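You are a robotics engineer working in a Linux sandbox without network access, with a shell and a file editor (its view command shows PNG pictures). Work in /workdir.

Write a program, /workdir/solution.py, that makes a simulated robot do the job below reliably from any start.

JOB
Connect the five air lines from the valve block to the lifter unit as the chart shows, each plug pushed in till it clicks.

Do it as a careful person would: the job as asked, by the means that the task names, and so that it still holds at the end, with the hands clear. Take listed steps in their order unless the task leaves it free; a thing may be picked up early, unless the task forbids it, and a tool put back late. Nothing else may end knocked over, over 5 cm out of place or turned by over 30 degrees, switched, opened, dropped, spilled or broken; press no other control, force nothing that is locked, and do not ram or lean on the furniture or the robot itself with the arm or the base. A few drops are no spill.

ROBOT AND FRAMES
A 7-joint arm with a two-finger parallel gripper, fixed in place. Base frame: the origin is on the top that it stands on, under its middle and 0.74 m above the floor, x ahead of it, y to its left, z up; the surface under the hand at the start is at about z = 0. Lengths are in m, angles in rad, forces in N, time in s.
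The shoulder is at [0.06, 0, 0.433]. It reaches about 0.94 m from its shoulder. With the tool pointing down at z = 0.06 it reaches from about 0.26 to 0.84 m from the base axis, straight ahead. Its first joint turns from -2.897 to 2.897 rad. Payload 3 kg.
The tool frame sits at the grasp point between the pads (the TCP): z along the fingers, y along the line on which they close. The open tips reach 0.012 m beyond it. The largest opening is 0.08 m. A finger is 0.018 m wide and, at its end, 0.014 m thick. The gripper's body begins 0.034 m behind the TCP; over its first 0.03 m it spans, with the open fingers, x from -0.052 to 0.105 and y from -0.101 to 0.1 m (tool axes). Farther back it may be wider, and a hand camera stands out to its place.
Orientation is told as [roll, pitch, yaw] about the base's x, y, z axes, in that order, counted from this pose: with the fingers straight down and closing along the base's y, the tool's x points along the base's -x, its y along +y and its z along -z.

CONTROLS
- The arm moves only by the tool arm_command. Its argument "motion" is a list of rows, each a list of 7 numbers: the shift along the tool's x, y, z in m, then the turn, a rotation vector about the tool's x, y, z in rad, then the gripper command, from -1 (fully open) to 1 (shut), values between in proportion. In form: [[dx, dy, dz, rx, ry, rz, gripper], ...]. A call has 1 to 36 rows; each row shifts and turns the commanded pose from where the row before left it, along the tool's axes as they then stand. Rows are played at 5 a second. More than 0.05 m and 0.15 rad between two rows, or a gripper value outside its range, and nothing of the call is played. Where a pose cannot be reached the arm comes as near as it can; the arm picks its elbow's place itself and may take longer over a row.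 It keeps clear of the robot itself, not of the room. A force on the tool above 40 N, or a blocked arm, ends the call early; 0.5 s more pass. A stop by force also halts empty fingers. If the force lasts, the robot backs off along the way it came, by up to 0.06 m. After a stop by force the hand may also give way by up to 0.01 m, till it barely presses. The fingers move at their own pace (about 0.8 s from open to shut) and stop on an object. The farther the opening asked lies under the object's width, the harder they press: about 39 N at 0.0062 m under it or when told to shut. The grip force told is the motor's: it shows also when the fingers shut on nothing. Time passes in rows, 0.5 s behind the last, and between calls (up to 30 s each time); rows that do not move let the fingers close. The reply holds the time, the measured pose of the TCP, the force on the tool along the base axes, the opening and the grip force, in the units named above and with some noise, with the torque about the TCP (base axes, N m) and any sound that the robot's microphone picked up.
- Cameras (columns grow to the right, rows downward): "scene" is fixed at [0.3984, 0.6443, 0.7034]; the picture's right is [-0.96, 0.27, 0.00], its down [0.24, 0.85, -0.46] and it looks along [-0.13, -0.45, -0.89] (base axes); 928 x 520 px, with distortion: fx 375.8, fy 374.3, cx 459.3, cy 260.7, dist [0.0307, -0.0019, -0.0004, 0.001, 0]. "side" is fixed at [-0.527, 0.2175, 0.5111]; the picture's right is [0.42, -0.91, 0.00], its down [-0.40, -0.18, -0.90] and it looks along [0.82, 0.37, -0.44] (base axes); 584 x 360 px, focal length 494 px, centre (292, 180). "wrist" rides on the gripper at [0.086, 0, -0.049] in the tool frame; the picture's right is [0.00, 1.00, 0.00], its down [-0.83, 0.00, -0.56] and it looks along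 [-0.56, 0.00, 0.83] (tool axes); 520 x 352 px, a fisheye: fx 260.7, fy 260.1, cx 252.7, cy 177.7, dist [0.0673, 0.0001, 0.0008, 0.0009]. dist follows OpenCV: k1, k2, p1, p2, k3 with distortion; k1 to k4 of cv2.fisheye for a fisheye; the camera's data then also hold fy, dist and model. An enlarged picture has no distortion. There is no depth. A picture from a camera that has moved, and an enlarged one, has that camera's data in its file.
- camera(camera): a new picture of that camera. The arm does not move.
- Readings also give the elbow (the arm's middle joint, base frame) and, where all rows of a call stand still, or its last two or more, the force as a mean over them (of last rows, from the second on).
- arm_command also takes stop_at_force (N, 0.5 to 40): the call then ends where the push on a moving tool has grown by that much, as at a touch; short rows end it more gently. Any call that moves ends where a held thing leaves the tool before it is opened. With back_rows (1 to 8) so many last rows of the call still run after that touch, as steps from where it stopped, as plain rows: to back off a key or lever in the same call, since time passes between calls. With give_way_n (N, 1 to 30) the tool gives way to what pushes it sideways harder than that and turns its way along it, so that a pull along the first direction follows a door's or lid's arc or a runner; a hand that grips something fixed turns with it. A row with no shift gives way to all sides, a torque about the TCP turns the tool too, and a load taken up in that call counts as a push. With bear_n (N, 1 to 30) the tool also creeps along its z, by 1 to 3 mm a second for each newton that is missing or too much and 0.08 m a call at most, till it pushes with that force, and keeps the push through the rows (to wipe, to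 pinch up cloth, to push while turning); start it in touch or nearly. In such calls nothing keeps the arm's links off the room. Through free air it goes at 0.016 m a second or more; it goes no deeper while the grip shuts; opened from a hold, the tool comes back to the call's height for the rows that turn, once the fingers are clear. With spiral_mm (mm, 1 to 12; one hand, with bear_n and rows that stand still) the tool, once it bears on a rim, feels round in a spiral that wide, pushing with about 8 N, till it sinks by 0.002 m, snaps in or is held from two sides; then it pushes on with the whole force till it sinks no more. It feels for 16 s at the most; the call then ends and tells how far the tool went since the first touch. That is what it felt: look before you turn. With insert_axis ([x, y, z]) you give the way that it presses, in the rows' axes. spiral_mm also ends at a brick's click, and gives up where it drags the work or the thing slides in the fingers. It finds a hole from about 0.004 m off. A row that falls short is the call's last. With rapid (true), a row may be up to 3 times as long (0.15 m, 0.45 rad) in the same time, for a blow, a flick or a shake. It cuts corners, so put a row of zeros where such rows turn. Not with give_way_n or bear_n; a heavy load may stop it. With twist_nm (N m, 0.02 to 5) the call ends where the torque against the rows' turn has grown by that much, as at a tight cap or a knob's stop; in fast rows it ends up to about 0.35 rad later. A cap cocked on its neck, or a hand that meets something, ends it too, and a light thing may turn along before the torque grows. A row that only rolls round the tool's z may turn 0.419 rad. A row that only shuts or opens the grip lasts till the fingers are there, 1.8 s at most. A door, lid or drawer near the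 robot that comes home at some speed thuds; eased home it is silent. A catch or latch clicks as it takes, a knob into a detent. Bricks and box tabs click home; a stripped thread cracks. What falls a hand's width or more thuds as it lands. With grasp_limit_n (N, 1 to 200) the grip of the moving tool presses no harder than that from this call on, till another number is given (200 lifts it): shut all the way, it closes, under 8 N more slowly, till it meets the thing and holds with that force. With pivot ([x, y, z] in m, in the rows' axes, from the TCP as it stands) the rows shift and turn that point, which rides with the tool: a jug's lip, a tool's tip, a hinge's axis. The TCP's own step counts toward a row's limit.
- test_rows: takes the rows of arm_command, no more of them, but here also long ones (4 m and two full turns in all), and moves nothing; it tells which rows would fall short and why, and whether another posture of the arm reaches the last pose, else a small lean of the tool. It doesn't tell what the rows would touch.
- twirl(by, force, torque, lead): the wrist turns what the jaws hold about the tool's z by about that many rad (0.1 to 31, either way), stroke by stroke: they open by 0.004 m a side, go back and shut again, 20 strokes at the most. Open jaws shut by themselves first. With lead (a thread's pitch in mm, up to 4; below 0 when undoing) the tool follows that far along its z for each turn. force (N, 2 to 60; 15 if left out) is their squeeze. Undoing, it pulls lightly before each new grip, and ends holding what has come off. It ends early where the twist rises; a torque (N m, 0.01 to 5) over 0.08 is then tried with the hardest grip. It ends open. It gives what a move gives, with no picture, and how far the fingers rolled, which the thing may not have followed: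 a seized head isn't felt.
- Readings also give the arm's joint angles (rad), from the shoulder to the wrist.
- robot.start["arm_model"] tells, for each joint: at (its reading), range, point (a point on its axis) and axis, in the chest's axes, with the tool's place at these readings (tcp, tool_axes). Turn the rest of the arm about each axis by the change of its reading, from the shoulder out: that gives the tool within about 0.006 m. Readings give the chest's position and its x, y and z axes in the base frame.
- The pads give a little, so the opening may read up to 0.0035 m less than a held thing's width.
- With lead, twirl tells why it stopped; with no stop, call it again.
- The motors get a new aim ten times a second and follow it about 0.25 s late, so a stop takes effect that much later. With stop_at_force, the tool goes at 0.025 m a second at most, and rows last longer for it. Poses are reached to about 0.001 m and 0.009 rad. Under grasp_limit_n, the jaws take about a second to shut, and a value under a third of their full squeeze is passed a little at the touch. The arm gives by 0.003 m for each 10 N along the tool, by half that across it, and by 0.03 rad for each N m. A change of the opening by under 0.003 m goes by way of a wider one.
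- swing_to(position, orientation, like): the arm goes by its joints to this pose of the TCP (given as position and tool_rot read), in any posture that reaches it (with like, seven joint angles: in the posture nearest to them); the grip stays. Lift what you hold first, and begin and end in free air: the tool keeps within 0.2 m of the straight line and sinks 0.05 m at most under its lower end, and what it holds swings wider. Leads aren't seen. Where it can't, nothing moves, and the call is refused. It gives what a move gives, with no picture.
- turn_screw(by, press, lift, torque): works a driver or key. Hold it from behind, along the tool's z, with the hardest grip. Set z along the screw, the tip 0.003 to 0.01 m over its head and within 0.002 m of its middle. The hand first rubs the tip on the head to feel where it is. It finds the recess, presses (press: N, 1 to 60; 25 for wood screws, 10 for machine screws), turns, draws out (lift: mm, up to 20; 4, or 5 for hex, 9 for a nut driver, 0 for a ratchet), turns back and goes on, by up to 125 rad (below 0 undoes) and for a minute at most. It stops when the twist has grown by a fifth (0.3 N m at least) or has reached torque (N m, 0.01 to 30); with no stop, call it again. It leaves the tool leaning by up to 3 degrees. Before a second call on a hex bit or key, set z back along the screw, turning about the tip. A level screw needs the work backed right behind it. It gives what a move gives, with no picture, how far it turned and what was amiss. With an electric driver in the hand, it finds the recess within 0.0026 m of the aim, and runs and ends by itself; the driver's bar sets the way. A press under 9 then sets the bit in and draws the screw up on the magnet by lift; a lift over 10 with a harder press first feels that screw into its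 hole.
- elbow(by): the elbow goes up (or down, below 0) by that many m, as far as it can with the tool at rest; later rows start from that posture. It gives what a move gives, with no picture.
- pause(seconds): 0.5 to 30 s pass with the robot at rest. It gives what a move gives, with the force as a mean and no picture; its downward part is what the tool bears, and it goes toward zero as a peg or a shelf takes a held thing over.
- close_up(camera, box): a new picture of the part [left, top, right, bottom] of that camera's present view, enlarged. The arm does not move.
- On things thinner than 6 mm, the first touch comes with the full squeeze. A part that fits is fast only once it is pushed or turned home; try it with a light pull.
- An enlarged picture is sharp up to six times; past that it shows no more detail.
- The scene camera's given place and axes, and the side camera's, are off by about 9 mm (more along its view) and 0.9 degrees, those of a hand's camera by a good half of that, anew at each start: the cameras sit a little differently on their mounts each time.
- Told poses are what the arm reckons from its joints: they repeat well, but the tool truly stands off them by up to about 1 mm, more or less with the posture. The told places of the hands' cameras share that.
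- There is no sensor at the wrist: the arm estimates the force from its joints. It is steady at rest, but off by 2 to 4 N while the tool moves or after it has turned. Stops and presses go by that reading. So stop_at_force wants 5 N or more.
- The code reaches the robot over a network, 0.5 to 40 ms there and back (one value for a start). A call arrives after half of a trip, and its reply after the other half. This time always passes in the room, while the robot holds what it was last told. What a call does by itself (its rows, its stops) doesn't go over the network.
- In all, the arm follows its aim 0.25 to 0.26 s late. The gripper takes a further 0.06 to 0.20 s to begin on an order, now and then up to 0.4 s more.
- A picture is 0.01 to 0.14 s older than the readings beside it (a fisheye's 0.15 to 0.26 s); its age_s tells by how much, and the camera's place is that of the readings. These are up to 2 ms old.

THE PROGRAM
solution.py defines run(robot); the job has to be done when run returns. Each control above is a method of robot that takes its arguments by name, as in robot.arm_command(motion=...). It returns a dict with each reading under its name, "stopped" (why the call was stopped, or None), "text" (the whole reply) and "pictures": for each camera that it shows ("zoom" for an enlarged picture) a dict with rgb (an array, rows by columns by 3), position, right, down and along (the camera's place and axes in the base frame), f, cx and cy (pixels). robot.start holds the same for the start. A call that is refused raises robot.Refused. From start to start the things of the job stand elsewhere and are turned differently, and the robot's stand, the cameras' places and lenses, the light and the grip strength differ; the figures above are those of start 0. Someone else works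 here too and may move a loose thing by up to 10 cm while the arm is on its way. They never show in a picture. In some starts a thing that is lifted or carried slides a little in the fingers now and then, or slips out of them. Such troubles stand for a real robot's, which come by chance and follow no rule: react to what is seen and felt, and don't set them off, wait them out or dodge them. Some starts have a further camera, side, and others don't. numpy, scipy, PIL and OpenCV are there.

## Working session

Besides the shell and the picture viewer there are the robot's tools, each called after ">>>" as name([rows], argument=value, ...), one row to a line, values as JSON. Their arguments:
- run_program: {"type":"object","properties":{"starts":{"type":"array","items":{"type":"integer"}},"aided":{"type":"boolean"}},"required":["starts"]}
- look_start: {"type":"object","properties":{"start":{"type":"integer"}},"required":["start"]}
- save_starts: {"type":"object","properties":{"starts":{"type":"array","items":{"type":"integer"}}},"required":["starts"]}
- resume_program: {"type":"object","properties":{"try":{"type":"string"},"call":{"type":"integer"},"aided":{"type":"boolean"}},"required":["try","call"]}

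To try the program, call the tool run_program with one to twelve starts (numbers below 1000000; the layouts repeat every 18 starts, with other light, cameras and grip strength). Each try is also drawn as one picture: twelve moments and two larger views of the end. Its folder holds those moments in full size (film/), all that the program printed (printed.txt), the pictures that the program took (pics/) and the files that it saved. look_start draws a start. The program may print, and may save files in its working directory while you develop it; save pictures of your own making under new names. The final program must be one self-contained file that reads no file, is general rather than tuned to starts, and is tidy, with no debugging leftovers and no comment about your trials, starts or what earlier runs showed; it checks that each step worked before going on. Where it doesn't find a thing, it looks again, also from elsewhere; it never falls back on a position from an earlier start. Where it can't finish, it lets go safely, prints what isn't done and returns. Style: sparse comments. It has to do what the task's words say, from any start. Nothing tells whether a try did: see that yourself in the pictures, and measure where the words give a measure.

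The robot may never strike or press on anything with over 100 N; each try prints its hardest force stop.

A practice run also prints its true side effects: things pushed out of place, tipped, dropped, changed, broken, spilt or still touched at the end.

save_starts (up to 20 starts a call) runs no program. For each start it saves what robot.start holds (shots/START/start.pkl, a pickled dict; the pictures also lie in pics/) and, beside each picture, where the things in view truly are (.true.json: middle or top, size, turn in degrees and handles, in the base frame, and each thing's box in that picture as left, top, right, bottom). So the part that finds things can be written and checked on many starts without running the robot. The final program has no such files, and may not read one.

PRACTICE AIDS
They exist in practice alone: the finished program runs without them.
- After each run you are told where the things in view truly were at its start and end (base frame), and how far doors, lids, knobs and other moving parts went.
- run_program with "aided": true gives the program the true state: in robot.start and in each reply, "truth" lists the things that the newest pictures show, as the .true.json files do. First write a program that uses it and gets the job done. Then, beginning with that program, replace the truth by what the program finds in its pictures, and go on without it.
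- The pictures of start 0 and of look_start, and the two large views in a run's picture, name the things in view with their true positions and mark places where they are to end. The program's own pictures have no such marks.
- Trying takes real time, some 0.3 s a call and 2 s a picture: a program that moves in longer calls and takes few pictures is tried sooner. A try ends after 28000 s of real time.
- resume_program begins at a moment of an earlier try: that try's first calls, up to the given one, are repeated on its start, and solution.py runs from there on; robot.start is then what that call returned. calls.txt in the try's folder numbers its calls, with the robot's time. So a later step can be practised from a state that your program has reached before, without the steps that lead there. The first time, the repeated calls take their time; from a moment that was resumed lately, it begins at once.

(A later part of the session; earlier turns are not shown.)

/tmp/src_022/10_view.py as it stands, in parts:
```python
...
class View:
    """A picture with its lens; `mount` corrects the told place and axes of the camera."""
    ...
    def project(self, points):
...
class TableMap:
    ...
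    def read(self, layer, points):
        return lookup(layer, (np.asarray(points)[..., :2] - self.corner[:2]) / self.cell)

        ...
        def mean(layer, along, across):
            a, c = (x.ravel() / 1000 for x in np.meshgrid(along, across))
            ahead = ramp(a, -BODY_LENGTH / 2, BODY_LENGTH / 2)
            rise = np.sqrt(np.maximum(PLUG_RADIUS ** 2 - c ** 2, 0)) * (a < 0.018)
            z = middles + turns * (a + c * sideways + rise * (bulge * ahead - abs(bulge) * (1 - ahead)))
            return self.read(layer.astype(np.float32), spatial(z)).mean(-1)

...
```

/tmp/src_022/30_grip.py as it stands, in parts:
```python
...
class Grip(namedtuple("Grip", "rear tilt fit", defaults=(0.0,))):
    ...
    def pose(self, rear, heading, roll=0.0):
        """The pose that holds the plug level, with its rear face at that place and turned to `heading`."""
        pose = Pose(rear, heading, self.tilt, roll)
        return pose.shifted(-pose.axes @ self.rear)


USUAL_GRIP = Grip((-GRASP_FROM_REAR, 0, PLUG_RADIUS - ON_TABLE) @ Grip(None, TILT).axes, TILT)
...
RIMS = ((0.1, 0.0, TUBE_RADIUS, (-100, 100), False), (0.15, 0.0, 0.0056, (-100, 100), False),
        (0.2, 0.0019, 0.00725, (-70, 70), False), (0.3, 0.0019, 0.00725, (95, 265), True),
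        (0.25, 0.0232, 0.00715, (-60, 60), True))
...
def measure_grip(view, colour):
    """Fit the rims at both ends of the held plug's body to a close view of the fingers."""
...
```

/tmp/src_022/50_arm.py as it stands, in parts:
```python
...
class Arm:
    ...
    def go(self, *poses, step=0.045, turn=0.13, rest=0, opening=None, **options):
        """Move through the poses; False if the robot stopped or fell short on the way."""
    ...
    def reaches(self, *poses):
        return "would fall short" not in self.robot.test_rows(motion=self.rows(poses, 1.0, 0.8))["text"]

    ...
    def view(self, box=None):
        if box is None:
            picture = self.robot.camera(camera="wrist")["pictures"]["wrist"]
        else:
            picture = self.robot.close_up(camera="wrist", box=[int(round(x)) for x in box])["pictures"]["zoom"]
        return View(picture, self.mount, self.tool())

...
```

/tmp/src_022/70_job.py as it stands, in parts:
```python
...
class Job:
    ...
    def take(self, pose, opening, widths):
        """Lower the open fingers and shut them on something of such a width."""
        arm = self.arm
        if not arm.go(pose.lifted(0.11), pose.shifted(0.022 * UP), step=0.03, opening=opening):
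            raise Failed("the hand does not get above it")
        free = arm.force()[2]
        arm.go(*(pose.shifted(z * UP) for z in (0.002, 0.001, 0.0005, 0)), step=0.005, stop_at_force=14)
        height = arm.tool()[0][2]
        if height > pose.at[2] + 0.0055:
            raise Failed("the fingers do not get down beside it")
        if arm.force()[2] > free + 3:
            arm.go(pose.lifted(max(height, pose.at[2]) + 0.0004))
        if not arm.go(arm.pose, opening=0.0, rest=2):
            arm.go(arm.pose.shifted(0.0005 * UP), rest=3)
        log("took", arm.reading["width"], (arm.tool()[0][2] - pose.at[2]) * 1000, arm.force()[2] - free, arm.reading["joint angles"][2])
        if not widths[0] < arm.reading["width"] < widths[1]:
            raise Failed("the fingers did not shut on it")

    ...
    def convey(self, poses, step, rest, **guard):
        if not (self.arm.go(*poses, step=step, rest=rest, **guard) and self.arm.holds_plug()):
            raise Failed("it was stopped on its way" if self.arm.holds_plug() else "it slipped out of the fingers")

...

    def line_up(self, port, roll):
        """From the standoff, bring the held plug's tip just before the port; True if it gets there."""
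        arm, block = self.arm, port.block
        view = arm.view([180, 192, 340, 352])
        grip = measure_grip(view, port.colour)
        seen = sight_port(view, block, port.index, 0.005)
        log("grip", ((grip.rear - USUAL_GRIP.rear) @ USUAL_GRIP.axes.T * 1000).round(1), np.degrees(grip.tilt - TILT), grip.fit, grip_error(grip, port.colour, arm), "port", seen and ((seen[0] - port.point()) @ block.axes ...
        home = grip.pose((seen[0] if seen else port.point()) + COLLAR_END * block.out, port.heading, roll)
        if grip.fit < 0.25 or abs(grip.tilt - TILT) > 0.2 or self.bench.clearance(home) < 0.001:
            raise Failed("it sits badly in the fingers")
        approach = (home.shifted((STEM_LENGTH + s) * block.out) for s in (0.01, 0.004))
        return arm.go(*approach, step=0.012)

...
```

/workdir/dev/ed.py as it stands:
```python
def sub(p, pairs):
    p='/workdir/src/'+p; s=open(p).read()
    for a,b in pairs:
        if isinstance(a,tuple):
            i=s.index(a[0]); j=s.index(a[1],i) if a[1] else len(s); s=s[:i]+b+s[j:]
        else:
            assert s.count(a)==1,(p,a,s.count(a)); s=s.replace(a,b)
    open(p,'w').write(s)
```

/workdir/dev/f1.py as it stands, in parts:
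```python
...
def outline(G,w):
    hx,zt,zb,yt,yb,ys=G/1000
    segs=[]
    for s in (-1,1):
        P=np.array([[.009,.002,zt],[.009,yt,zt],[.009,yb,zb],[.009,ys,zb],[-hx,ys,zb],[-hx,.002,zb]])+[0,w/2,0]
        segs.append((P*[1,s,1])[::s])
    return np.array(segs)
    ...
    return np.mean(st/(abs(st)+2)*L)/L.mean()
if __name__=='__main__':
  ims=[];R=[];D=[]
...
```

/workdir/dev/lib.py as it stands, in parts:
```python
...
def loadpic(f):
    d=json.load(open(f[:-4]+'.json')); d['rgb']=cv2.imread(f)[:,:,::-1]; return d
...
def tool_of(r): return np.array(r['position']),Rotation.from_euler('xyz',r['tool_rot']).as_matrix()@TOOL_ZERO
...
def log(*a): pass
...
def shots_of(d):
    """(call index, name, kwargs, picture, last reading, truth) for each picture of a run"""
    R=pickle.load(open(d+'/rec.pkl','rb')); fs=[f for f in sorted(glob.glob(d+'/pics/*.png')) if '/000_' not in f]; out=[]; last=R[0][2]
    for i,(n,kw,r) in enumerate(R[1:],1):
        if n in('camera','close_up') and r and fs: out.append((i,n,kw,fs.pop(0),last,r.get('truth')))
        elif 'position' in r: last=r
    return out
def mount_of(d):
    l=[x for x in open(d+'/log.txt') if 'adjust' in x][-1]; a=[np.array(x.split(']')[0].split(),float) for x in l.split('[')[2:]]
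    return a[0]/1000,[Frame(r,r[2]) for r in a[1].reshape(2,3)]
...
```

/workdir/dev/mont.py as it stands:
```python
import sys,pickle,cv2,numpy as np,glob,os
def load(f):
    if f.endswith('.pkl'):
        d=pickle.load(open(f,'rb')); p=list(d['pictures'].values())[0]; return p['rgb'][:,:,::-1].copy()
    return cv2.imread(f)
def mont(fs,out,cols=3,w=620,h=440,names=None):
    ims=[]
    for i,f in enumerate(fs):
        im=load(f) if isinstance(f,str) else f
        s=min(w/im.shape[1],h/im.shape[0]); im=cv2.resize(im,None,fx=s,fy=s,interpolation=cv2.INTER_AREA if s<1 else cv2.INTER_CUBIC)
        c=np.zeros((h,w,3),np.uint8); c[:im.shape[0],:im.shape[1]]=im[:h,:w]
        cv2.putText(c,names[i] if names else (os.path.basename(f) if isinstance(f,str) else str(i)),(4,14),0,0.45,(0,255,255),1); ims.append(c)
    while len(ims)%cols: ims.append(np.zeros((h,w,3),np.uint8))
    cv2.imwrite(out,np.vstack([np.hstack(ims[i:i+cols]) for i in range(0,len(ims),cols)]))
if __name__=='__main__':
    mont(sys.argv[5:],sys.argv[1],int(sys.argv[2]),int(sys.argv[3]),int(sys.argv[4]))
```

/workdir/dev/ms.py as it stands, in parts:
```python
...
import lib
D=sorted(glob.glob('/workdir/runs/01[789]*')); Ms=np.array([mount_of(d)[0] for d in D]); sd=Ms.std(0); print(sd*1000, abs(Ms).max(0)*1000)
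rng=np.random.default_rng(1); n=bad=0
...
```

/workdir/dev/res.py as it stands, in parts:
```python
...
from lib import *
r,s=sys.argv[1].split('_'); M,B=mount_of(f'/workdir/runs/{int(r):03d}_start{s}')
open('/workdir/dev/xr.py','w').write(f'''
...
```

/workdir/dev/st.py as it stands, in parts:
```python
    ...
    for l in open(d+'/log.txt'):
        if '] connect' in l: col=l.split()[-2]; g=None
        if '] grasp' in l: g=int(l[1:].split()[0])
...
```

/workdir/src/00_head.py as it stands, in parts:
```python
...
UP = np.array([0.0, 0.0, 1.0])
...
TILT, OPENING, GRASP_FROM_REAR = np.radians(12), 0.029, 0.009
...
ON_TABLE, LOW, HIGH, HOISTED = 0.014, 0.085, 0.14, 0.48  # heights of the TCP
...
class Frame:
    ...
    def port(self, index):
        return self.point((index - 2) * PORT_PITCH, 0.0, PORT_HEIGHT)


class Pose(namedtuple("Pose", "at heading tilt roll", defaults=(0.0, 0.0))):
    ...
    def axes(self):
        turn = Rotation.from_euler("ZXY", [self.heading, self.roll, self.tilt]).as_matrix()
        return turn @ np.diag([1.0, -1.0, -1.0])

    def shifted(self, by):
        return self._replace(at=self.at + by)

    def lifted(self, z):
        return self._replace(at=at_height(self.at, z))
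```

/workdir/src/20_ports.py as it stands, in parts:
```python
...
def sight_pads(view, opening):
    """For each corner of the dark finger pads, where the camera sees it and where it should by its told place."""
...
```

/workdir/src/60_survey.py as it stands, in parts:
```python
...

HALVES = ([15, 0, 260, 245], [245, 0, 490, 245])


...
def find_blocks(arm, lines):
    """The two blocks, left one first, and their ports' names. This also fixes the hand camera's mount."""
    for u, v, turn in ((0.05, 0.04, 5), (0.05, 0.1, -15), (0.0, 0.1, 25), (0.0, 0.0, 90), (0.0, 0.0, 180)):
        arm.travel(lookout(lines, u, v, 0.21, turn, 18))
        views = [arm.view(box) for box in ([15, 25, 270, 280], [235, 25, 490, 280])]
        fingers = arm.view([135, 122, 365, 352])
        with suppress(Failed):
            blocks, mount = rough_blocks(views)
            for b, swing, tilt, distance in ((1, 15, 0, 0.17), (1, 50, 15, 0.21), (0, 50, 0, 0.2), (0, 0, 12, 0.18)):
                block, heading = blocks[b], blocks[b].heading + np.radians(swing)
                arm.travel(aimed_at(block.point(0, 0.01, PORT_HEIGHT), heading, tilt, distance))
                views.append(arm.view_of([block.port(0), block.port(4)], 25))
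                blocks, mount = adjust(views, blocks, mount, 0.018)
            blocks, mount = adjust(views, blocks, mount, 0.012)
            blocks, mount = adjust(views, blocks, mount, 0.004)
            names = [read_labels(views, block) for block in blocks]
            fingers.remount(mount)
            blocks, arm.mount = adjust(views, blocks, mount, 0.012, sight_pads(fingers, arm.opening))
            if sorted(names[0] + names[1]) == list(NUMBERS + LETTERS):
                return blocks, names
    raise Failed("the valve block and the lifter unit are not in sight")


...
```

View /workdir/v/m.png

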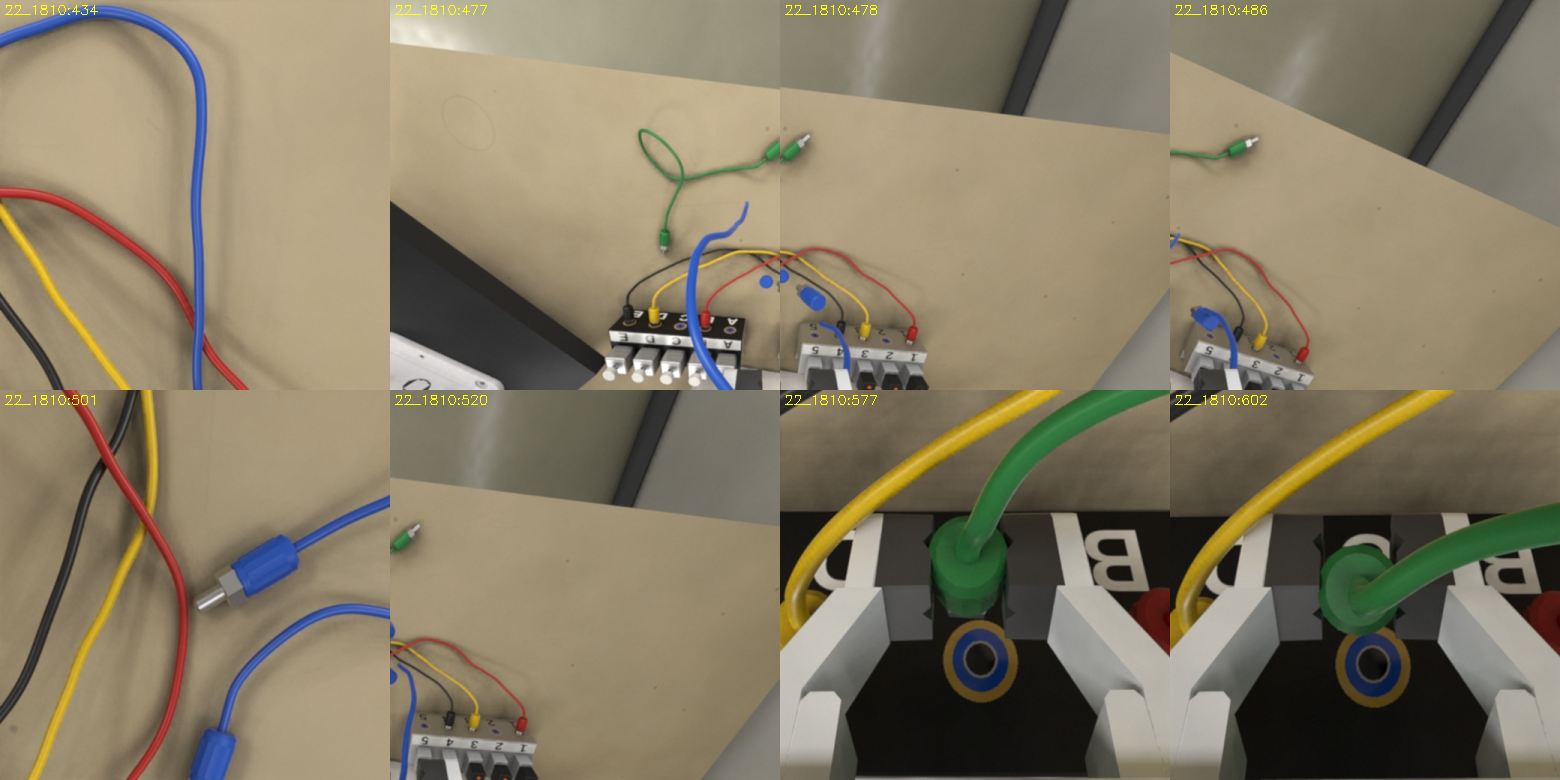

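View /workdir/runs/022_start1810/film.png

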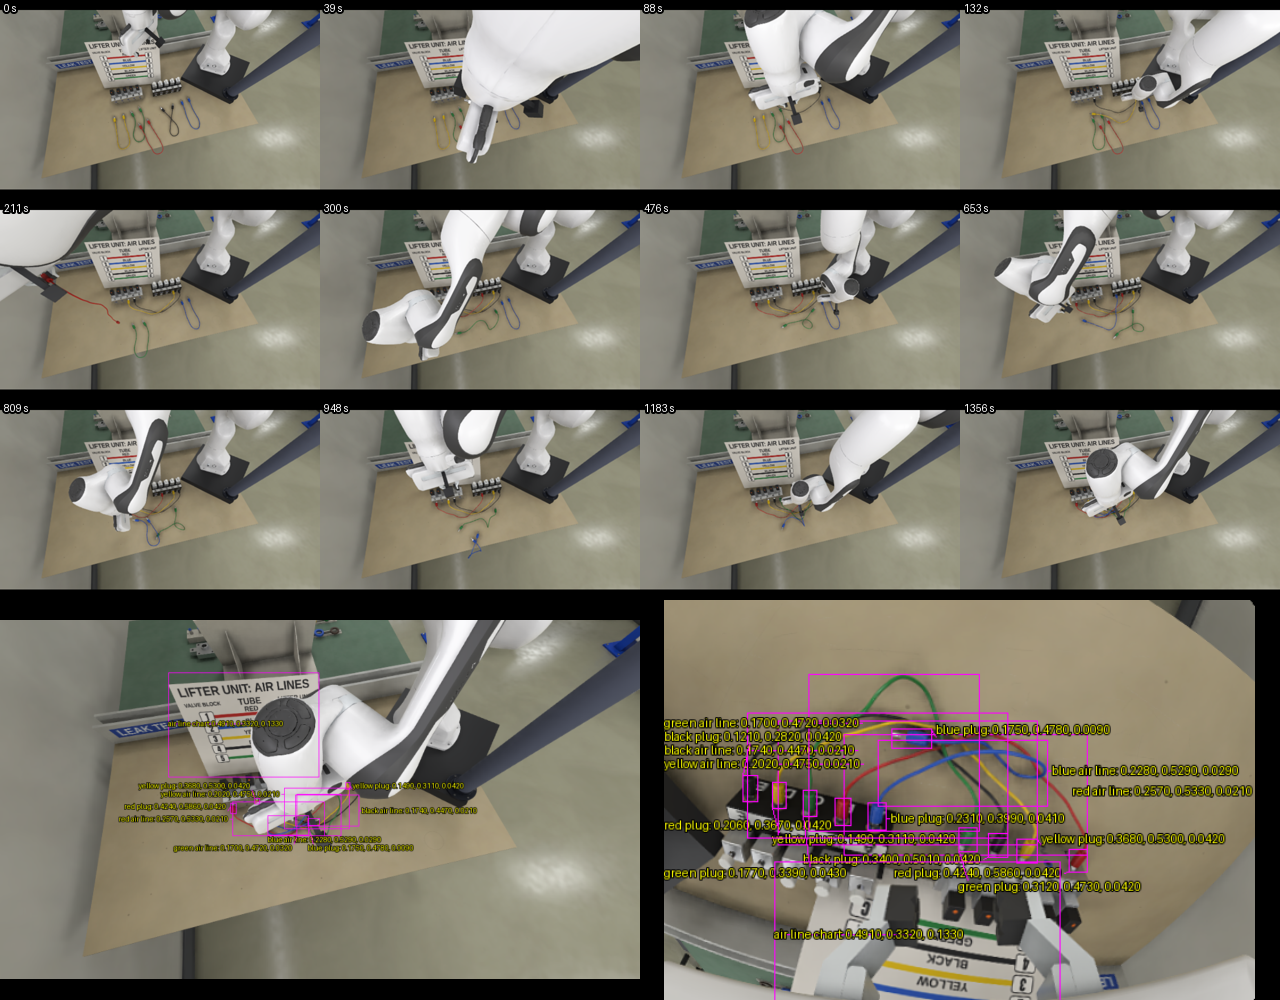

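```bash
cd /workdir/dev && python - <<'E'
from ed import sub
sub('70_job.py',[('''        arm = self.arm
        if arm.opening == 0:
            arm.go(arm.pose, opening=arm.reading["width"] + 0.009, rest=2)
        if arm.pose.at[2] < LOW:
            arm.go(arm.pose.lifted(LOW + 0.005), step=0.02)
''','''        """Open a little, then wide once clear of the neighbours: a bent tube can stay wedged between close pads."""
        arm = self.arm
        if arm.opening == 0:
            arm.go(arm.pose, opening=arm.reading["width"] + 0.009, rest=2)
        if arm.pose.at[2] < LOW:
            arm.go(arm.pose.shifted(0.018 * UP))
        arm.go(arm.pose, arm.pose.lifted(max(arm.pose.at[2], LOW)), step=0.02, opening=0.045)
''')])
E
cd ..; grep -B1 "sits badly" runs/01[78]*/log.txt runs/022*/log.txt | grep "] grip" | grep -v 1810 | cut -c1-170; echo; grep -B3 "NO CLICK" runs/01[789]*/log.txt runs/022*/log.txt | grep -v "NO CLICK\|^--" | cut -c6-230
```

```text
runs/017_start19/log.txt-[286 490s] grip [-2.   1.8 -6. ] -9.02 0.5809  port [-0.2 -0.  -0.1] roll 0
runs/017_start20/log.txt-[159 267s] grip [ 1.2 -2.1 -4.8] -7.228 0.5757  port [-0.2 -0.   0.1] roll 0
runs/017_start24/log.txt-[243 414s] grip [  2.5  -0.2 -10.4] -22.06 0.4443  port [ 0.2 -0.  -0. ] roll 0
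runs/018_start23/log.txt-[142 222s] grip [-4.5 -0.9 -7.2] -13.77 0.3503  port [ 0.2 -0.   0.2] roll 0
runs/018_start26/log.txt-[51 76s] grip [-4.9  0.  -1.6] -2.274 0.6156  port [ 0.3 -0.  -0.2] roll 0
runs/018_start40/log.txt-[111 171s] grip [-7.4 -1.5  2.1] -0.6197 0.3745  port [0.3 0.  0.2] roll 0.1745
runs/022_start1802/log.txt-[91 169s] grip [-3.  -0.7  2.4] -8.988 0.4493  port [-0.1 -0.  -0.1] roll 0
runs/022_start1804/log.txt-[108 179s] grip [0.5 0.5 1.6] 15.77 0.3967  port [0.3 0.  0.3] roll 0.1745
runs/022_start1808/log.txt-[232 384s] grip [-2.1  0.4 -1.7] -3.189 0.616  port [ 0.2 -0.  -0.2] roll 0
runs/022_start1817/log.txt-[111 182s] grip [-0.4 -1.  -7.9] -14.7 0.5123  port [0.1 0.  0.3] roll 0
runs/022_start1817/log.txt-[197 296s] grip [ 2.4 -1.  -9.4] -15.93 0.6145  port [ 0.  -0.   0.2] roll 0

018_start23/log.txt-[221 358s] grip [ 1.5 -1.3 -1.3] -0.2925 0.5313  port [ 0.3 -0.   0.3] roll 0
018_start23/log.txt-[223 368s]    > the tool went since the first touch: [0.0004, -0.0038, -0.0016] | stopped in row 3: it sank and bears again, or is held from two sides
018_start23/log.txt-[223 368s] pushed [-0.2  2.3 -1.4] [-0.6  6.9  1.8]
018_start25/log.txt-[74 127s] grip [-0.4  2.4 -2.3] -0.1095 0.553  port [ 0.1  0.  -0.1] roll 0
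018_start25/log.txt-[76 147s]    > the tool went since the first touch: [0.0002, -0.0049, 0.0016]
018_start25/log.txt-[76 147s] pushed [-0.2  0.9  1.8] [ 2.1 10.  -4.6]
018_start25/log.txt-[78 149s] grip [-3.2  2.5 -1.2] 3.713 0.5501  port [-0.1 -0.   0.1] roll 0
018_start25/log.txt-[80 169s]    > the tool went since the first touch: [0.0008, -0.0052, 0.003]
018_start25/log.txt-[80 169s] pushed [-0.9  1.4  2.7] [ 2.5 10.4 -5. ]
018_start27/log.txt-[185 327s] grip [ 3.  -2.6 -0.8] -0.1446 0.6359  port [-0.1 -0.  -0.1] roll 0
018_start27/log.txt-[187 336s]    > the tool went since the first touch: [0.0005, -0.0022, -0.003] | stopped in row 3: it sank and bears again, or is held from two sides
018_start27/log.txt-[187 336s] pushed [ 0.   2.9 -2.8] [ 0.2  7.4 -0.7]
018_start29/log.txt-[204 346s] grip [-1.6  1.8 -0.3] 1.188 0.5721  port [ 0.  -0.   0.2] roll 0
018_start29/log.txt-[206 360s]    > the tool went since the first touch: [0.0002, -0.0047, -0.0003] | stopped in row 3: it sank and bears again, or is held from two sides
018_start29/log.txt-[206 360s] pushed [-0.1  1.2 -0.6] [-3.4  8.5 -0.3]
019_start12/log.txt-[179 278s] grip [-0.9  0.6 -3. ] 0.3453 0.6031 err [-1.  -0.3 -0. ] -0.4 port [ 0.2 -0.   0.2] roll 0
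019_start12/log.txt-[181 298s]    > the tool went since the first touch: [0.0039, -0.0021, 0.0034]
019_start12/log.txt-[181 298s] pushed [-1.3  2.   3.4] [ 6.1  6.7 -3.3]
019_start2/log.txt-[178 286s] grip [-0.2  0.6  0.5] 1.881 0.5866 err [1.4 0.3 0.2] 0.0 port [ 0.3 -0.   0.3] roll 0
019_start2/log.txt-[180 295s]    > the tool went since the first touch: [0.0001, -0.0048, 0.0013] | stopped in row 3: it sank and bears again, or is held from two sides
019_start2/log.txt-[180 295s] pushed [0.3 2.7 0.9] [ 0.7  8.1 -0.3]
019_start2/log.txt-[182 297s] grip [-0.2  0.5  0.4] 1.516 0.5799 err [ 1.5  0.2 -0.1] -0.8 port [0.5 0.  0.3] roll 0
019_start2/log.txt-[184 303s]    > the tool went since the first touch: [-0.0002, -0.0048, 0.0005] | stopped in row 3: it sank and bears again, or is held from two sides
019_start2/log.txt-[184 303s] pushed [0.3 3.2 0.6] [ 2.8  6.2 -0.4]
019_start2/log.txt-[186 305s] grip [-0.6  0.8  0.5] 1.97 0.5869 err [1.3 0.2 0.1] -0.2 port [ 0.2 -0.   0.4] roll 0
019_start2/log.txt-[188 310s]    > the tool went since the first touch: [-0.0004, -0.0046, 0.0008] | stopped in row 3: it sank and bears again, or is held from two sides
019_start2/log.txt-[188 310s] pushed [0.4 3.5 0.9] [ 2.5  9.4 -1.5]
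019_start2/log.txt-[208 350s] grip [0.1 0.7 3.4] 5.988 0.5125 err [ 0.7 -0.4  0. ] -0.3 port [ 0.3 -0.   0.2] roll 0
019_start2/log.txt-[210 359s]    > the tool went since the first touch: [-0.0003, -0.0046, 0.0009] | stopped in row 3: it sank and bears again, or is held from two sides
019_start2/log.txt-[210 359s] pushed [0.5 3.4 0.8] [-2.3  8.4 -0.7]
019_start2/log.txt-[212 361s] grip [0.  0.5 3.1] 5.264 0.5124 err [ 1.5 -0.1  0.1] -0.2 port [ 0.4 -0.   0.3] roll 0
019_start2/log.txt-[214 367s]    > the tool went since the first touch: [-0.0003, -0.0049, 0.0005] | stopped in row 3: it sank and bears again, or is held from two sides
019_start2/log.txt-[214 367s] pushed [0.4 3.6 0.6] [ 0.   8.6 -0.8]
019_start2/log.txt-[216 369s] grip [-0.2  0.6  2.9] 5.396 0.5234 err [0.7 0.4 0.1] -0.5 port [ 0.3 -0.   0.2] roll 0
019_start2/log.txt-[218 374s]    > the tool went since the first touch: [-0.0004, -0.0048, 0.0004] | stopped in row 3: it sank and bears again, or is held from two sides
019_start2/log.txt-[218 374s] pushed [0.3 3.5 0.4] [-0.5  8.3 -0.8]
022_start1802/log.txt-[87 147s] grip [ 1.1 -0.9  7.7] 9 0.3881  port [-0.   0.  -0.2] roll 0
022_start1802/log.txt-[89 166s]    > the tool went since the first touch: [-0.0001, -0.0013, -0.0046]
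022_start1802/log.txt-[89 166s] pushed [78.7 31.4 38.2] [-9.3 11.3 -5. ]
022_start1802/log.txt-[110 206s] grip [-2.4 -0.3 10.4] 0.2879 0.3066  port [-0.2 -0.  -0.1] roll 0
022_start1802/log.txt-[112 224s]    > the tool went since the first touch: [-0.0007, 0.0, -0.0009]
022_start1802/log.txt-[112 224s] pushed [80.4 30.6 38.2] [ 0.4  8.7 -1. ]
022_start1802/log.txt-[114 226s] grip [ 2.5 -0.1  9.9] -0.8908 0.2743  port [-0.2 -0.  -0.1] roll 0
022_start1802/log.txt-[116 246s]    > the tool went since the first touch: [0.0003, -0.0001, -0.0016]
022_start1802/log.txt-[116 246s] pushed [78.8 30.2 35.7] [ 0.7  8.5 -1.1]
022_start1802/log.txt-[118 248s] grip [ 4.9 -0.2  9.2] -0.2779 0.3306  port [-0. -0.  0.] roll 0
022_start1802/log.txt-[120 268s]    > the tool went since the first touch: [0.0011, -0.0001, -0.0015]
022_start1802/log.txt-[120 268s] pushed [78.6 30.3 38.2] [ 0.4  8.1 -0.9]
```

```bash
cd /workdir/dev && cat > g1.py <<'E'
"""g1.py run:calls ... grip overlays"""
from lib import *
def fixed_view(d,x):
    M,B=mount_of(d); v=View(loadpic(x[3]),M,tool_of(x[4])); return v
def overlay(v,g):
    im=(255*(v.rgb/255)**0.6).astype(np.uint8)[:,:,::-1].copy(); at,ax=v.tool
    for w,ahead,r,arc,o in RIMS:
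        a=np.radians(np.linspace(*arc,28))[:,None]; P=g.rear+ahead*g.axes[0]+r*(np.sin(a)*g.axes[1]+np.cos(a)*g.axes[2])
        for p in v.project(at+P@ax.T)[::2]: cv2.circle(im,tuple(np.round(p).astype(int)),1,(0,255,255),-1)
    return im
def colour_at(d,call):
    return [l.split('connect ')[1].split()[0] for l in open(d+'/log.txt') if '] connect' in l and int(l[1:].split()[0])<=call][-1]
if __name__=='__main__':
  ims=[]
  for a in sys.argv[1:]:
    d,cs=a.split(':'); r,s=d.split('_'); d=f'/workdir/runs/{int(r):03d}_start{s}'; S=shots_of(d)
    for c in cs.split(','):
        x=[s for s in S if s[0]<=int(c)][-1]; v=fixed_view(d,x); g=measure_grip(v,colour_at(d,x[0])); im=cv2.resize(overlay(v,g),(390,390),interpolation=cv2.INTER_AREA)
        cv2.putText(im,f'{s}:{c} {((g.rear-USUAL_GRIP.rear)@USUAL_GRIP.axes.T*1000).round()} {np.degrees(g.tilt-TILT):.0f} {g.fit:.2f}',(3,14),0,.45,(0,255,255),1); ims.append(im)
  ims+=[0*ims[0]]*(-len(ims)%4); cv2.imwrite('/workdir/v/m.png',np.vstack([np.hstack(ims[i:i+4]) for i in range(0,len(ims),4)]))
E
python g1.py 22_1802:87,91,110,114,118 22_1804:108 22_1817:111,197 17_24:243 18_23:142 18_40:111 17_20:159; awk -F'[[ ]' '$2>=70 && $2<=150' ../runs/022_start1802/log.txt | grep -v "soar\|plug \|^\[[0-9]* [0-9]*s\]      \[" | cut -c1-150
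```

```text
[74 110s] ===== order black green yellow blue
[74 110s] connect black E
[78 120s] grasp 0.9179  cost 1.779 [362.   0.] 0.033 4.672
[81 126s] took 0.0137 0.1063 -5.96 0.305
[81 126s] landing [-0.03  0.23  0.  ] 0.002947
[84 140s] top [ 0.21  0.18  0.5   1.75 -0.31  1.19  1.41]
[87 147s] grip [ 1.1 -0.9  7.7] 9 0.3881  port [-0.   0.  -0.2] roll 0
[89 166s]    > the tool went since the first touch: [-0.0001, -0.0013, -0.0046]
[89 166s] pushed [78.7 31.4 38.2] [-9.3 11.3 -5. ]
[89 166s] NO CLICK
[91 169s] grip [-3.  -0.7  2.4] -8.988 0.4493  port [-0.1 -0.  -0.1] roll 0
[91 169s] FAILED black it sits badly in the fingers
[91 169s] put down [0.21  0.091 0.019]
[99 182s] ===== order black green yellow blue
[99 182s] connect black E
[102 185s] grasp 0.8785  cost 1.939 [45.  0.] 0.029 6.897
[105 190s] took 0.0139 0.4063 -0.57 -0.251
[105 190s] landing [-0.03  0.23  0.  ] 0.002947
[107 198s] top [ 1.66  0.31 -1.1   1.76  0.09  1.16  1.15]
[110 206s] grip [-2.4 -0.3 10.4] 0.2879 0.3066  port [-0.2 -0.  -0.1] roll 0
[112 224s]    > the tool went since the first touch: [-0.0007, 0.0, -0.0009]
[112 224s] pushed [80.4 30.6 38.2] [ 0.4  8.7 -1. ]
[112 224s] NO CLICK
[114 226s] grip [ 2.5 -0.1  9.9] -0.8908 0.2743  port [-0.2 -0.  -0.1] roll 0
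[116 246s]    > the tool went since the first touch: [0.0003, -0.0001, -0.0016]
[116 246s] pushed [78.8 30.2 35.7] [ 0.7  8.5 -1.1]
[116 246s] NO CLICK
[118 248s] grip [ 4.9 -0.2  9.2] -0.2779 0.3306  port [-0. -0.  0.] roll 0
[120 268s]    > the tool went since the first touch: [0.0011, -0.0001, -0.0015]
[120 268s] pushed [78.6 30.3 38.2] [ 0.4  8.1 -0.9]
[120 268s] NO CLICK
[121 270s] FAILED black it did not click
[121 270s] put down [0.21  0.091 0.019]
[129 282s] ===== order black green yellow blue
[129 282s] connect black E
[132 286s] grasp 1.024  cost 0 [131.   0.] 0.029 0
[135 291s] took 0.0137 0.00632 -1.27 -0.234
[135 291s] landing [-0.03  0.23  0.  ] 0.002947
[137 299s] top [ 1.22  0.18 -0.58  1.78 -0.12  1.14  1.28]
[140 307s] grip [-3.3 -0.5  0.8] 1.722 0.4142  port [ 0.   0.  -0.1] roll 0
[142 314s]    > the tool went since the first touch: [-0.0023, -0.012, 0.0021] | heard: snap | stopped in row 3: it sank and bears again, or is held f
[142 314s] pushed [79.6 21.2 48.7] [-3.1 11.  -3.4]
[143 315s] given 0.1
[150 325s] ===== order black green yellow blue
[150 325s] connect black 4
```

View /workdir/v/m.png

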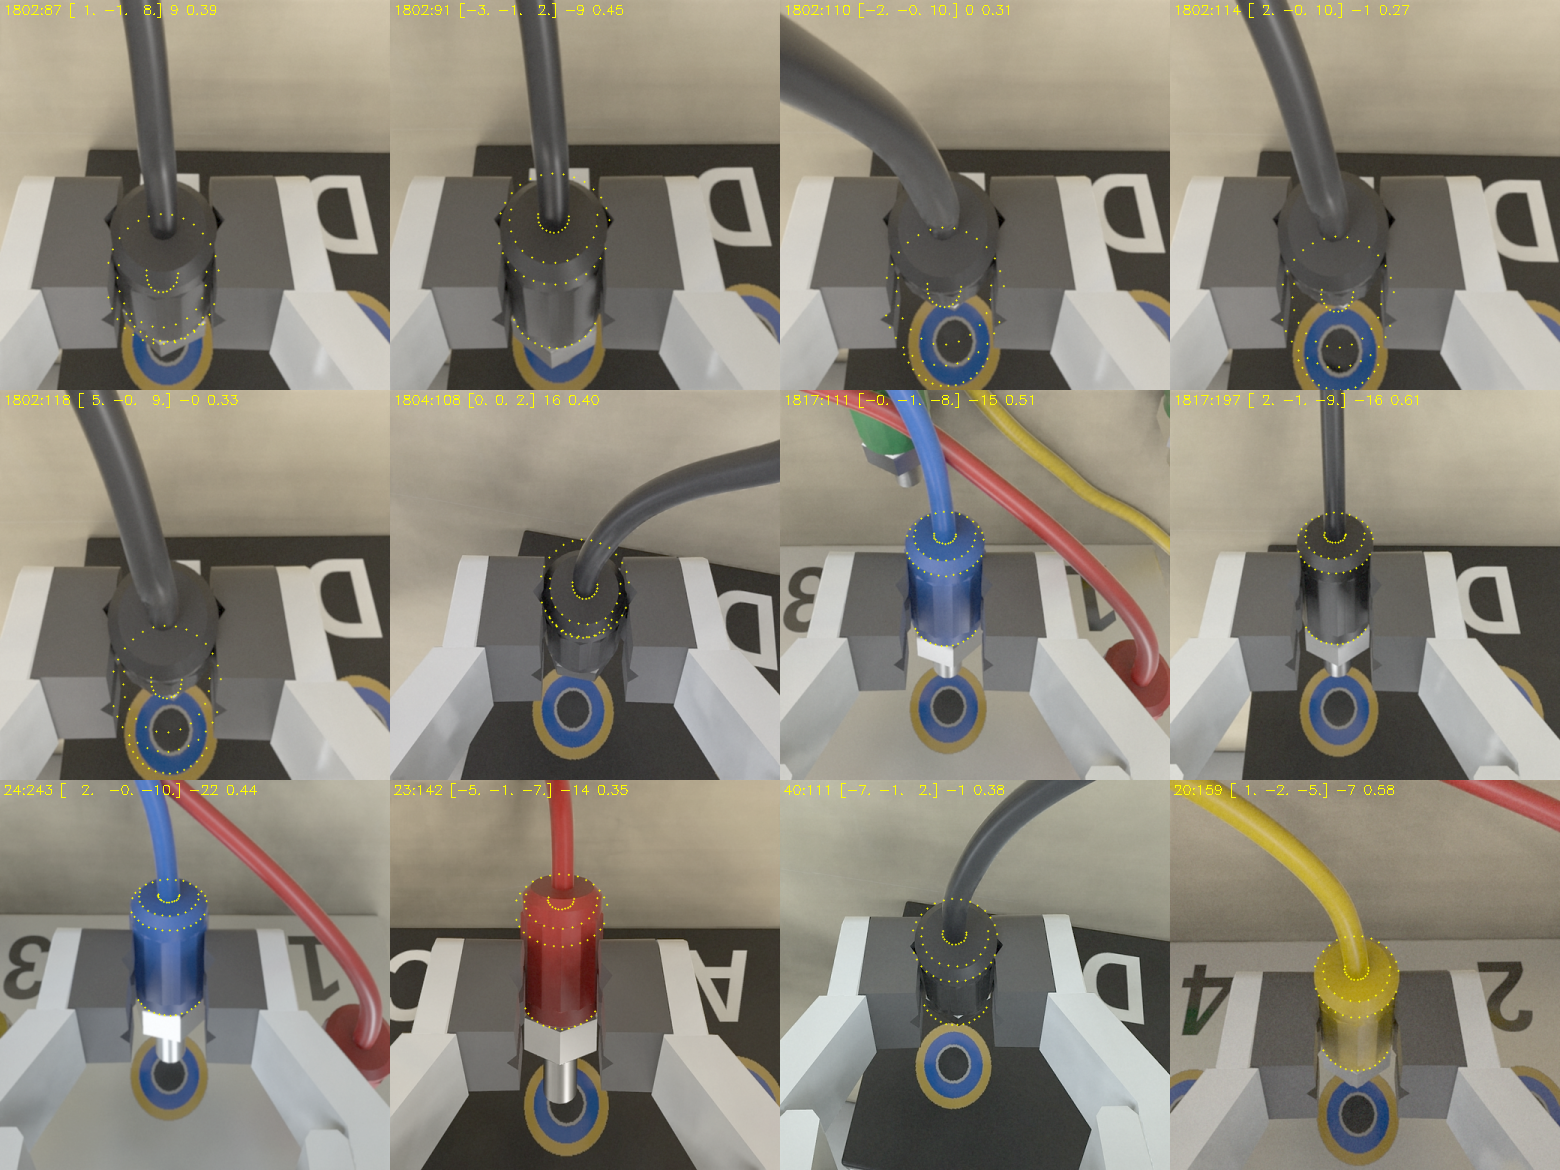

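```bash
cd /workdir/dev && cat > g2.py <<'E'
from g1 import *
import lib
from multiprocessing import Pool
def one(d):
    M,B=mount_of(d); S=shots_of(d); out=[]
    H=[x for x in S if x[2].get('box')==[180,192,340,352]]
    if 'pads' not in open(d+'/log.txt').read():
        v=View(loadpic(H[1][3]),M,tool_of(H[1][4])); p=np.array(sight_pads(v,0.0136)); M=M.copy(); M[:3]=(p[:,1]-Rotation.from_rotvec(M[3:]).apply(p[:,0])).mean(0)
    for x in H:
        c=[l.split('connect ')[1].split() for l in open(d+'/log.txt') if '] connect' in l and int(l[1:].split()[0])<=x[0]][-1]
        if c[0]=='black' and c[1] in sys.argv[1]:
            v=View(loadpic(x[3]),M,tool_of(x[4])); g=measure_grip(v,'black'); im=overlay(v,g); at,ax=v.tool
            cx,cy=np.clip(v.project(at+ax@[0,0,.004]),150,370).astype(int); im=cv2.resize(im[cy-150:cy+150,cx-110:cx+110],(165,225),interpolation=cv2.INTER_AREA)
            cv2.putText(im,f'{d.split("start")[1]}:{x[0]} {g.fit:.2f}',(3,12),0,.4,(0,255,255),1)
            cv2.putText(im,f'{((g.rear-USUAL_GRIP.rear)@USUAL_GRIP.axes.T*1000).round().astype(int)} {np.degrees(g.tilt-TILT):.0f}',(3,220),0,.4,(0,255,255),1); out.append((g.fit,im))
    return out
cv2.setNumThreads(1)
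with Pool(6) as P: R=sum(P.map(one,sorted(glob.glob('/workdir/runs/01[789]*')+glob.glob('/workdir/runs/02[2-9]*'))),[])
R.sort(key=lambda r:r[0]); print(np.round([r[0] for r in R],2)); ims=[r[1] for r in R[:36]]
ims+=[0*ims[0]]*(-len(ims)%9); cv2.imwrite('/workdir/v/m.png',np.vstack([np.hstack(ims[i:i+9]) for i in range(0,len(ims),9)]))
E
nproc; python g2.py 4; python g2.py E
```

```text
2multiprocessing.pool.RemoteTraceback: 
"""
Traceback (most recent call last):
  File "/workdir/dev/g2.py", line 8, in one
    v=View(loadpic(H[1][3]),M,tool_of(H[1][4])); p=np.array(sight_pads(v,0.0136)); M=M.copy(); M[:3]=(p[:,1]-Rotation.from_rotvec(M[3:]).apply(p[:,0])).mean(0)
                                                                                                      ~^^^^^
IndexError: too many indices for array: array is 1-dimensional, but 2 were indexed
"""

The above exception was the direct cause of the following exception:

Traceback (most recent call last):
  File "/workdir/dev/g2.py", line 18, in <module>
    with Pool(6) as P: R=sum(P.map(one,sorted(glob.glob('/workdir/runs/01[789]*')+glob.glob('/workdir/runs/02[2-9]*'))),[])
                             ~~~~~^^^^^^^^^^^^^^^^^^^^^^^^^^^^^^^^^^^^^^^^^^^^^^^^^^^^^^^^^^^^^^^^^^^^^^^^^^^^^^^^^^^^^
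IndexError: too many indices for array: array is 1-dimensional, but 2 were indexed
multiprocessing.pool.RemoteTraceback: 
"""
Traceback (most recent call last):
  File "/workdir/dev/g2.py", line 8, in one
    v=View(loadpic(H[1][3]),M,tool_of(H[1][4])); p=np.array(sight_pads(v,0.0136)); M=M.copy(); M[:3]=(p[:,1]-Rotation.from_rotvec(M[3:]).apply(p[:,0])).mean(0)
                                                                                                      ~^^^^^
IndexError: too many indices for array: array is 1-dimensional, but 2 were indexed
"""

The above exception was the direct cause of the following exception:

Traceback (most recent call last):
  File "/workdir/dev/g2.py", line 18, in <module>
    with Pool(6) as P: R=sum(P.map(one,sorted(glob.glob('/workdir/runs/01[789]*')+glob.glob('/workdir/runs/02[2-9]*'))),[])
                             ~~~~~^^^^^^^^^^^^^^^^^^^^^^^^^^^^^^^^^^^^^^^^^^^^^^^^^^^^^^^^^^^^^^^^^^^^^^^^^^^^^^^^^^^^^
IndexError: too many indices for array: array is 1-dimensional, but 2 were indexed
```

View /workdir/v/m.png

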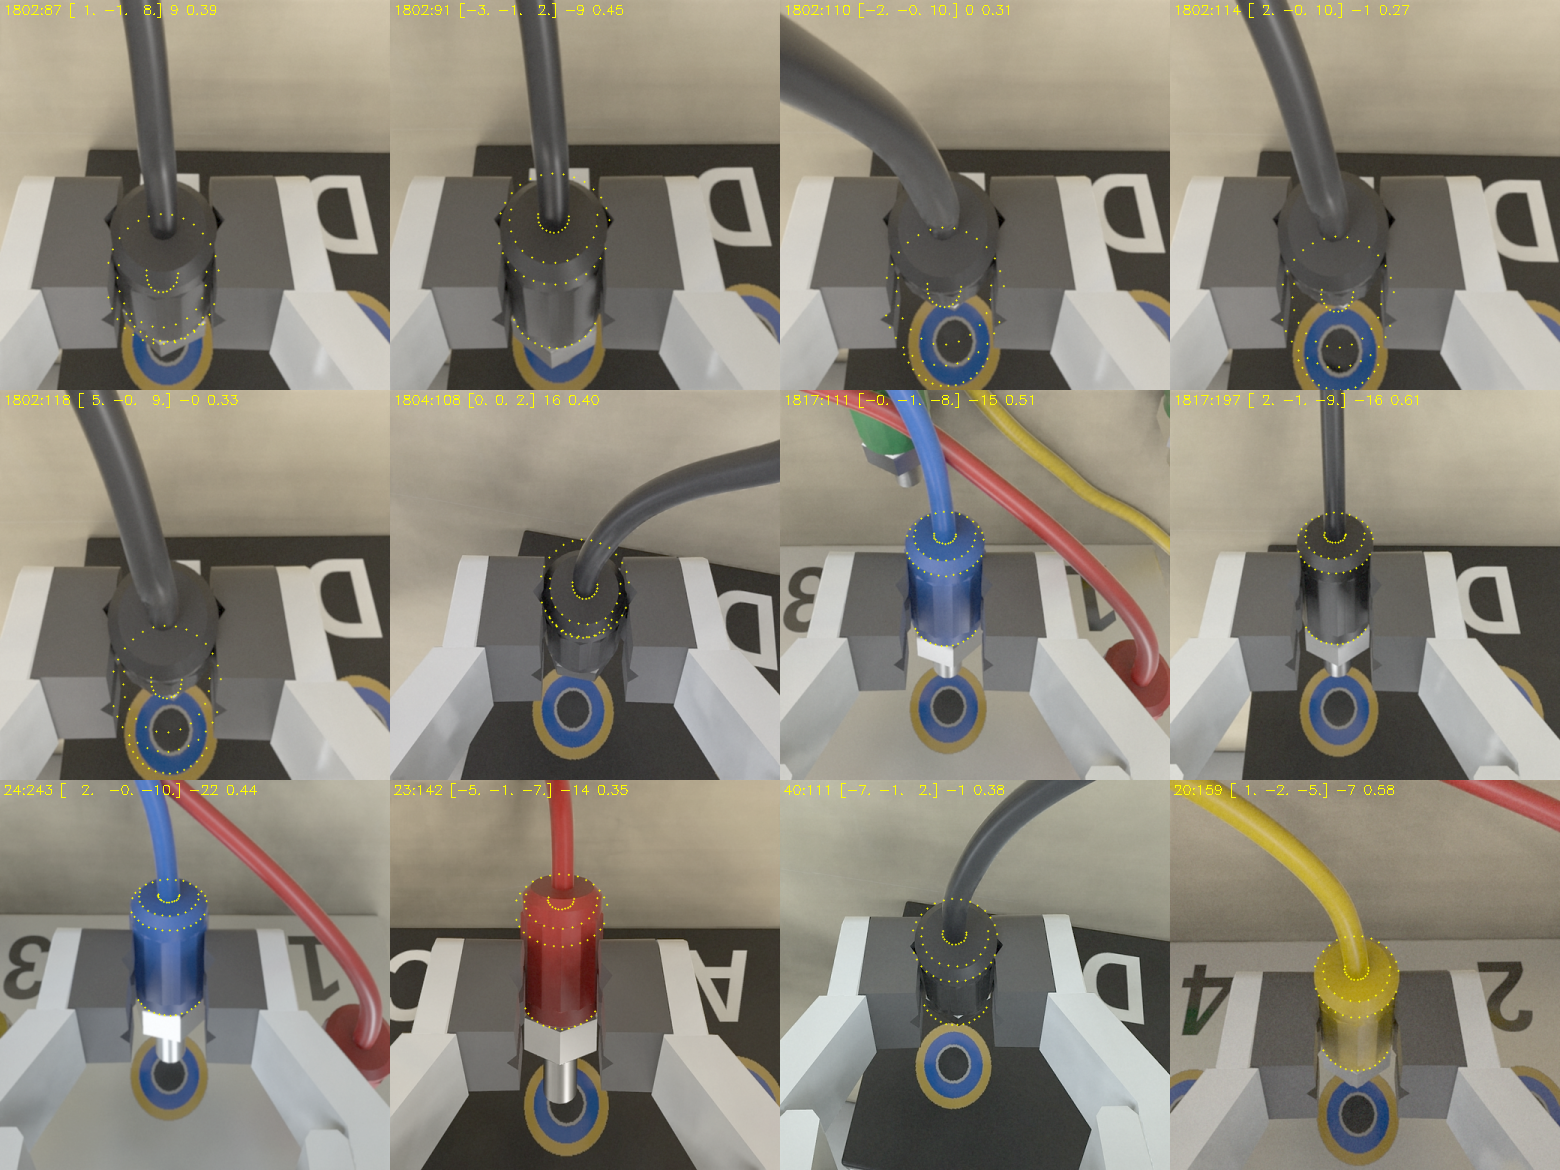

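```bash
cd /workdir/dev && python - <<'E'
s=open('g2.py').read()
s=s.replace("v=View(loadpic(H[1][3]),M,tool_of(H[1][4])); p=np.array(sight_pads(v,0.0136)); M=M.copy();","""for h in H[1:]:
            lib.log=lambda *a: L.append(a); L=[]
            v=View(loadpic(h[3]),M,tool_of(h[4])); p=np.array(sight_pads(v,0.0136))
            if len(p): break
            print('no pads',h[3],L)
        M=M.copy();""").replace('Pool(6)','Pool(2)').replace('R[:36]','R[:27]')
open('g2.py','w').write(s)
E
python g2.py 4 && python g2.py E
```

```text
[0.45 0.52 0.54 0.55 0.56 0.56 0.58 0.58 0.58 0.58 0.58 0.58 0.58 0.58 0.58 0.59 0.59 0.59 0.59 0.59 0.59 0.6  0.6  0.6  0.6  0.6  0.6  0.6  0.62 0.62 0.62 0.62 0.62 0.63 0.63 0.63 0.63 0.63 0.63
 0.64 0.65 0.65 0.65]
no pads /workdir/runs/019_start1/pics/173_zoom.png [('pads', np.float32(0.20906985), array([1.118, 0.867, 0.739]))]
[0.3  0.31 0.32 0.36 0.39 0.4  0.4  0.4  0.4  0.41 0.42 0.42 0.42 0.43 0.43 0.44 0.44 0.45 0.45 0.45 0.45 0.45 0.45 0.45 0.46 0.47 0.48 0.48 0.5  0.5  0.5  0.5  0.51 0.51 0.51 0.52 0.53 0.53 0.53
 0.54 0.54 0.54 0.56 0.57 0.57 0.59 0.59 0.59 0.61 0.64]
```

View /workdir/v/m.png

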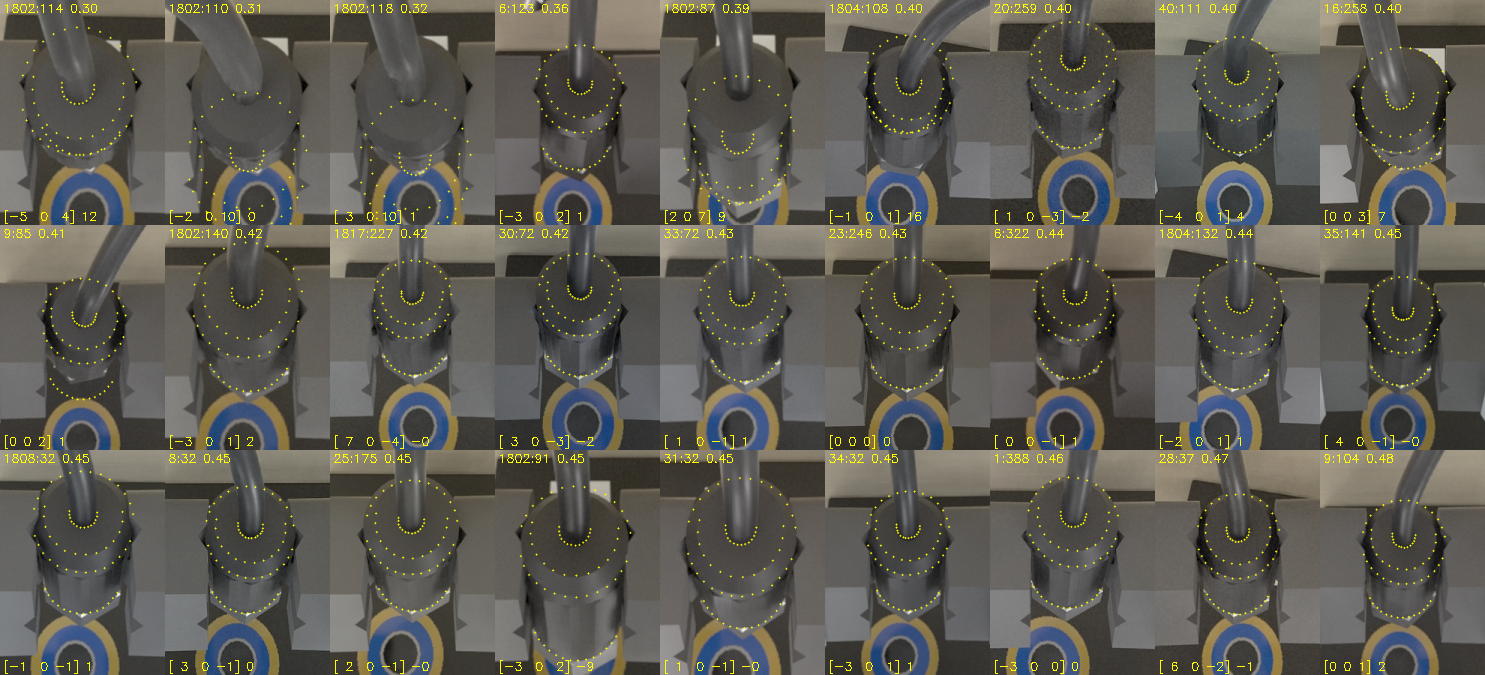

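```bash
cd /workdir/dev && python - <<'E'
from ed import sub
sub('70_job.py',[('''    def line_up(self, port, roll):''','''    def second_look(self, port, first):
        """Measure the grip again with the table behind the plug, since a dark block hides its outline."""
        arm, standoff = self.arm, self.arm.pose
        above = standoff.lifted(LOW)
        away = above.shifted(0.075 * port.block.out)._replace(tilt=np.radians(-15))
        if not arm.reaches(above, away, above, standoff):
            return first
        self.convey([above, away], 0.022, 2)
        second = measure_grip(arm.view(HELD_PLUG), port.colour)
        log("SECOND LOOK", first.fit, second.fit, ((first.rear - second.rear) @ USUAL_GRIP.axes.T * 1000).round(1), np.degrees(first.tilt - second.tilt))
        self.convey([above, standoff], 0.022, 2)
        return max(first, second, key=lambda grip: grip.fit)

    def line_up(self, port, roll):'''),
('''        view = arm.view([180, 192, 340, 352])
        grip = measure_grip(view, port.colour)
''','''        view = arm.view(HELD_PLUG)
        grip = measure_grip(view, port.colour)
        if port.colour == "black" and grip.fit < 0.45:
            grip = self.second_look(port, grip)
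''')])
sub('60_survey.py',[("HALVES = ([15, 0, 260, 245], [245, 0, 490, 245])\n","""# Parts of the hand camera's picture.
HALVES = ([15, 0, 260, 245], [245, 0, 490, 245])
FINGERS, HELD_PLUG = [135, 122, 365, 352], [180, 192, 340, 352]
"""),("arm.view([135, 122, 365, 352])","arm.view(FINGERS)")])
E
cd .. && python dev/build.py
```

```text
(no output)
```

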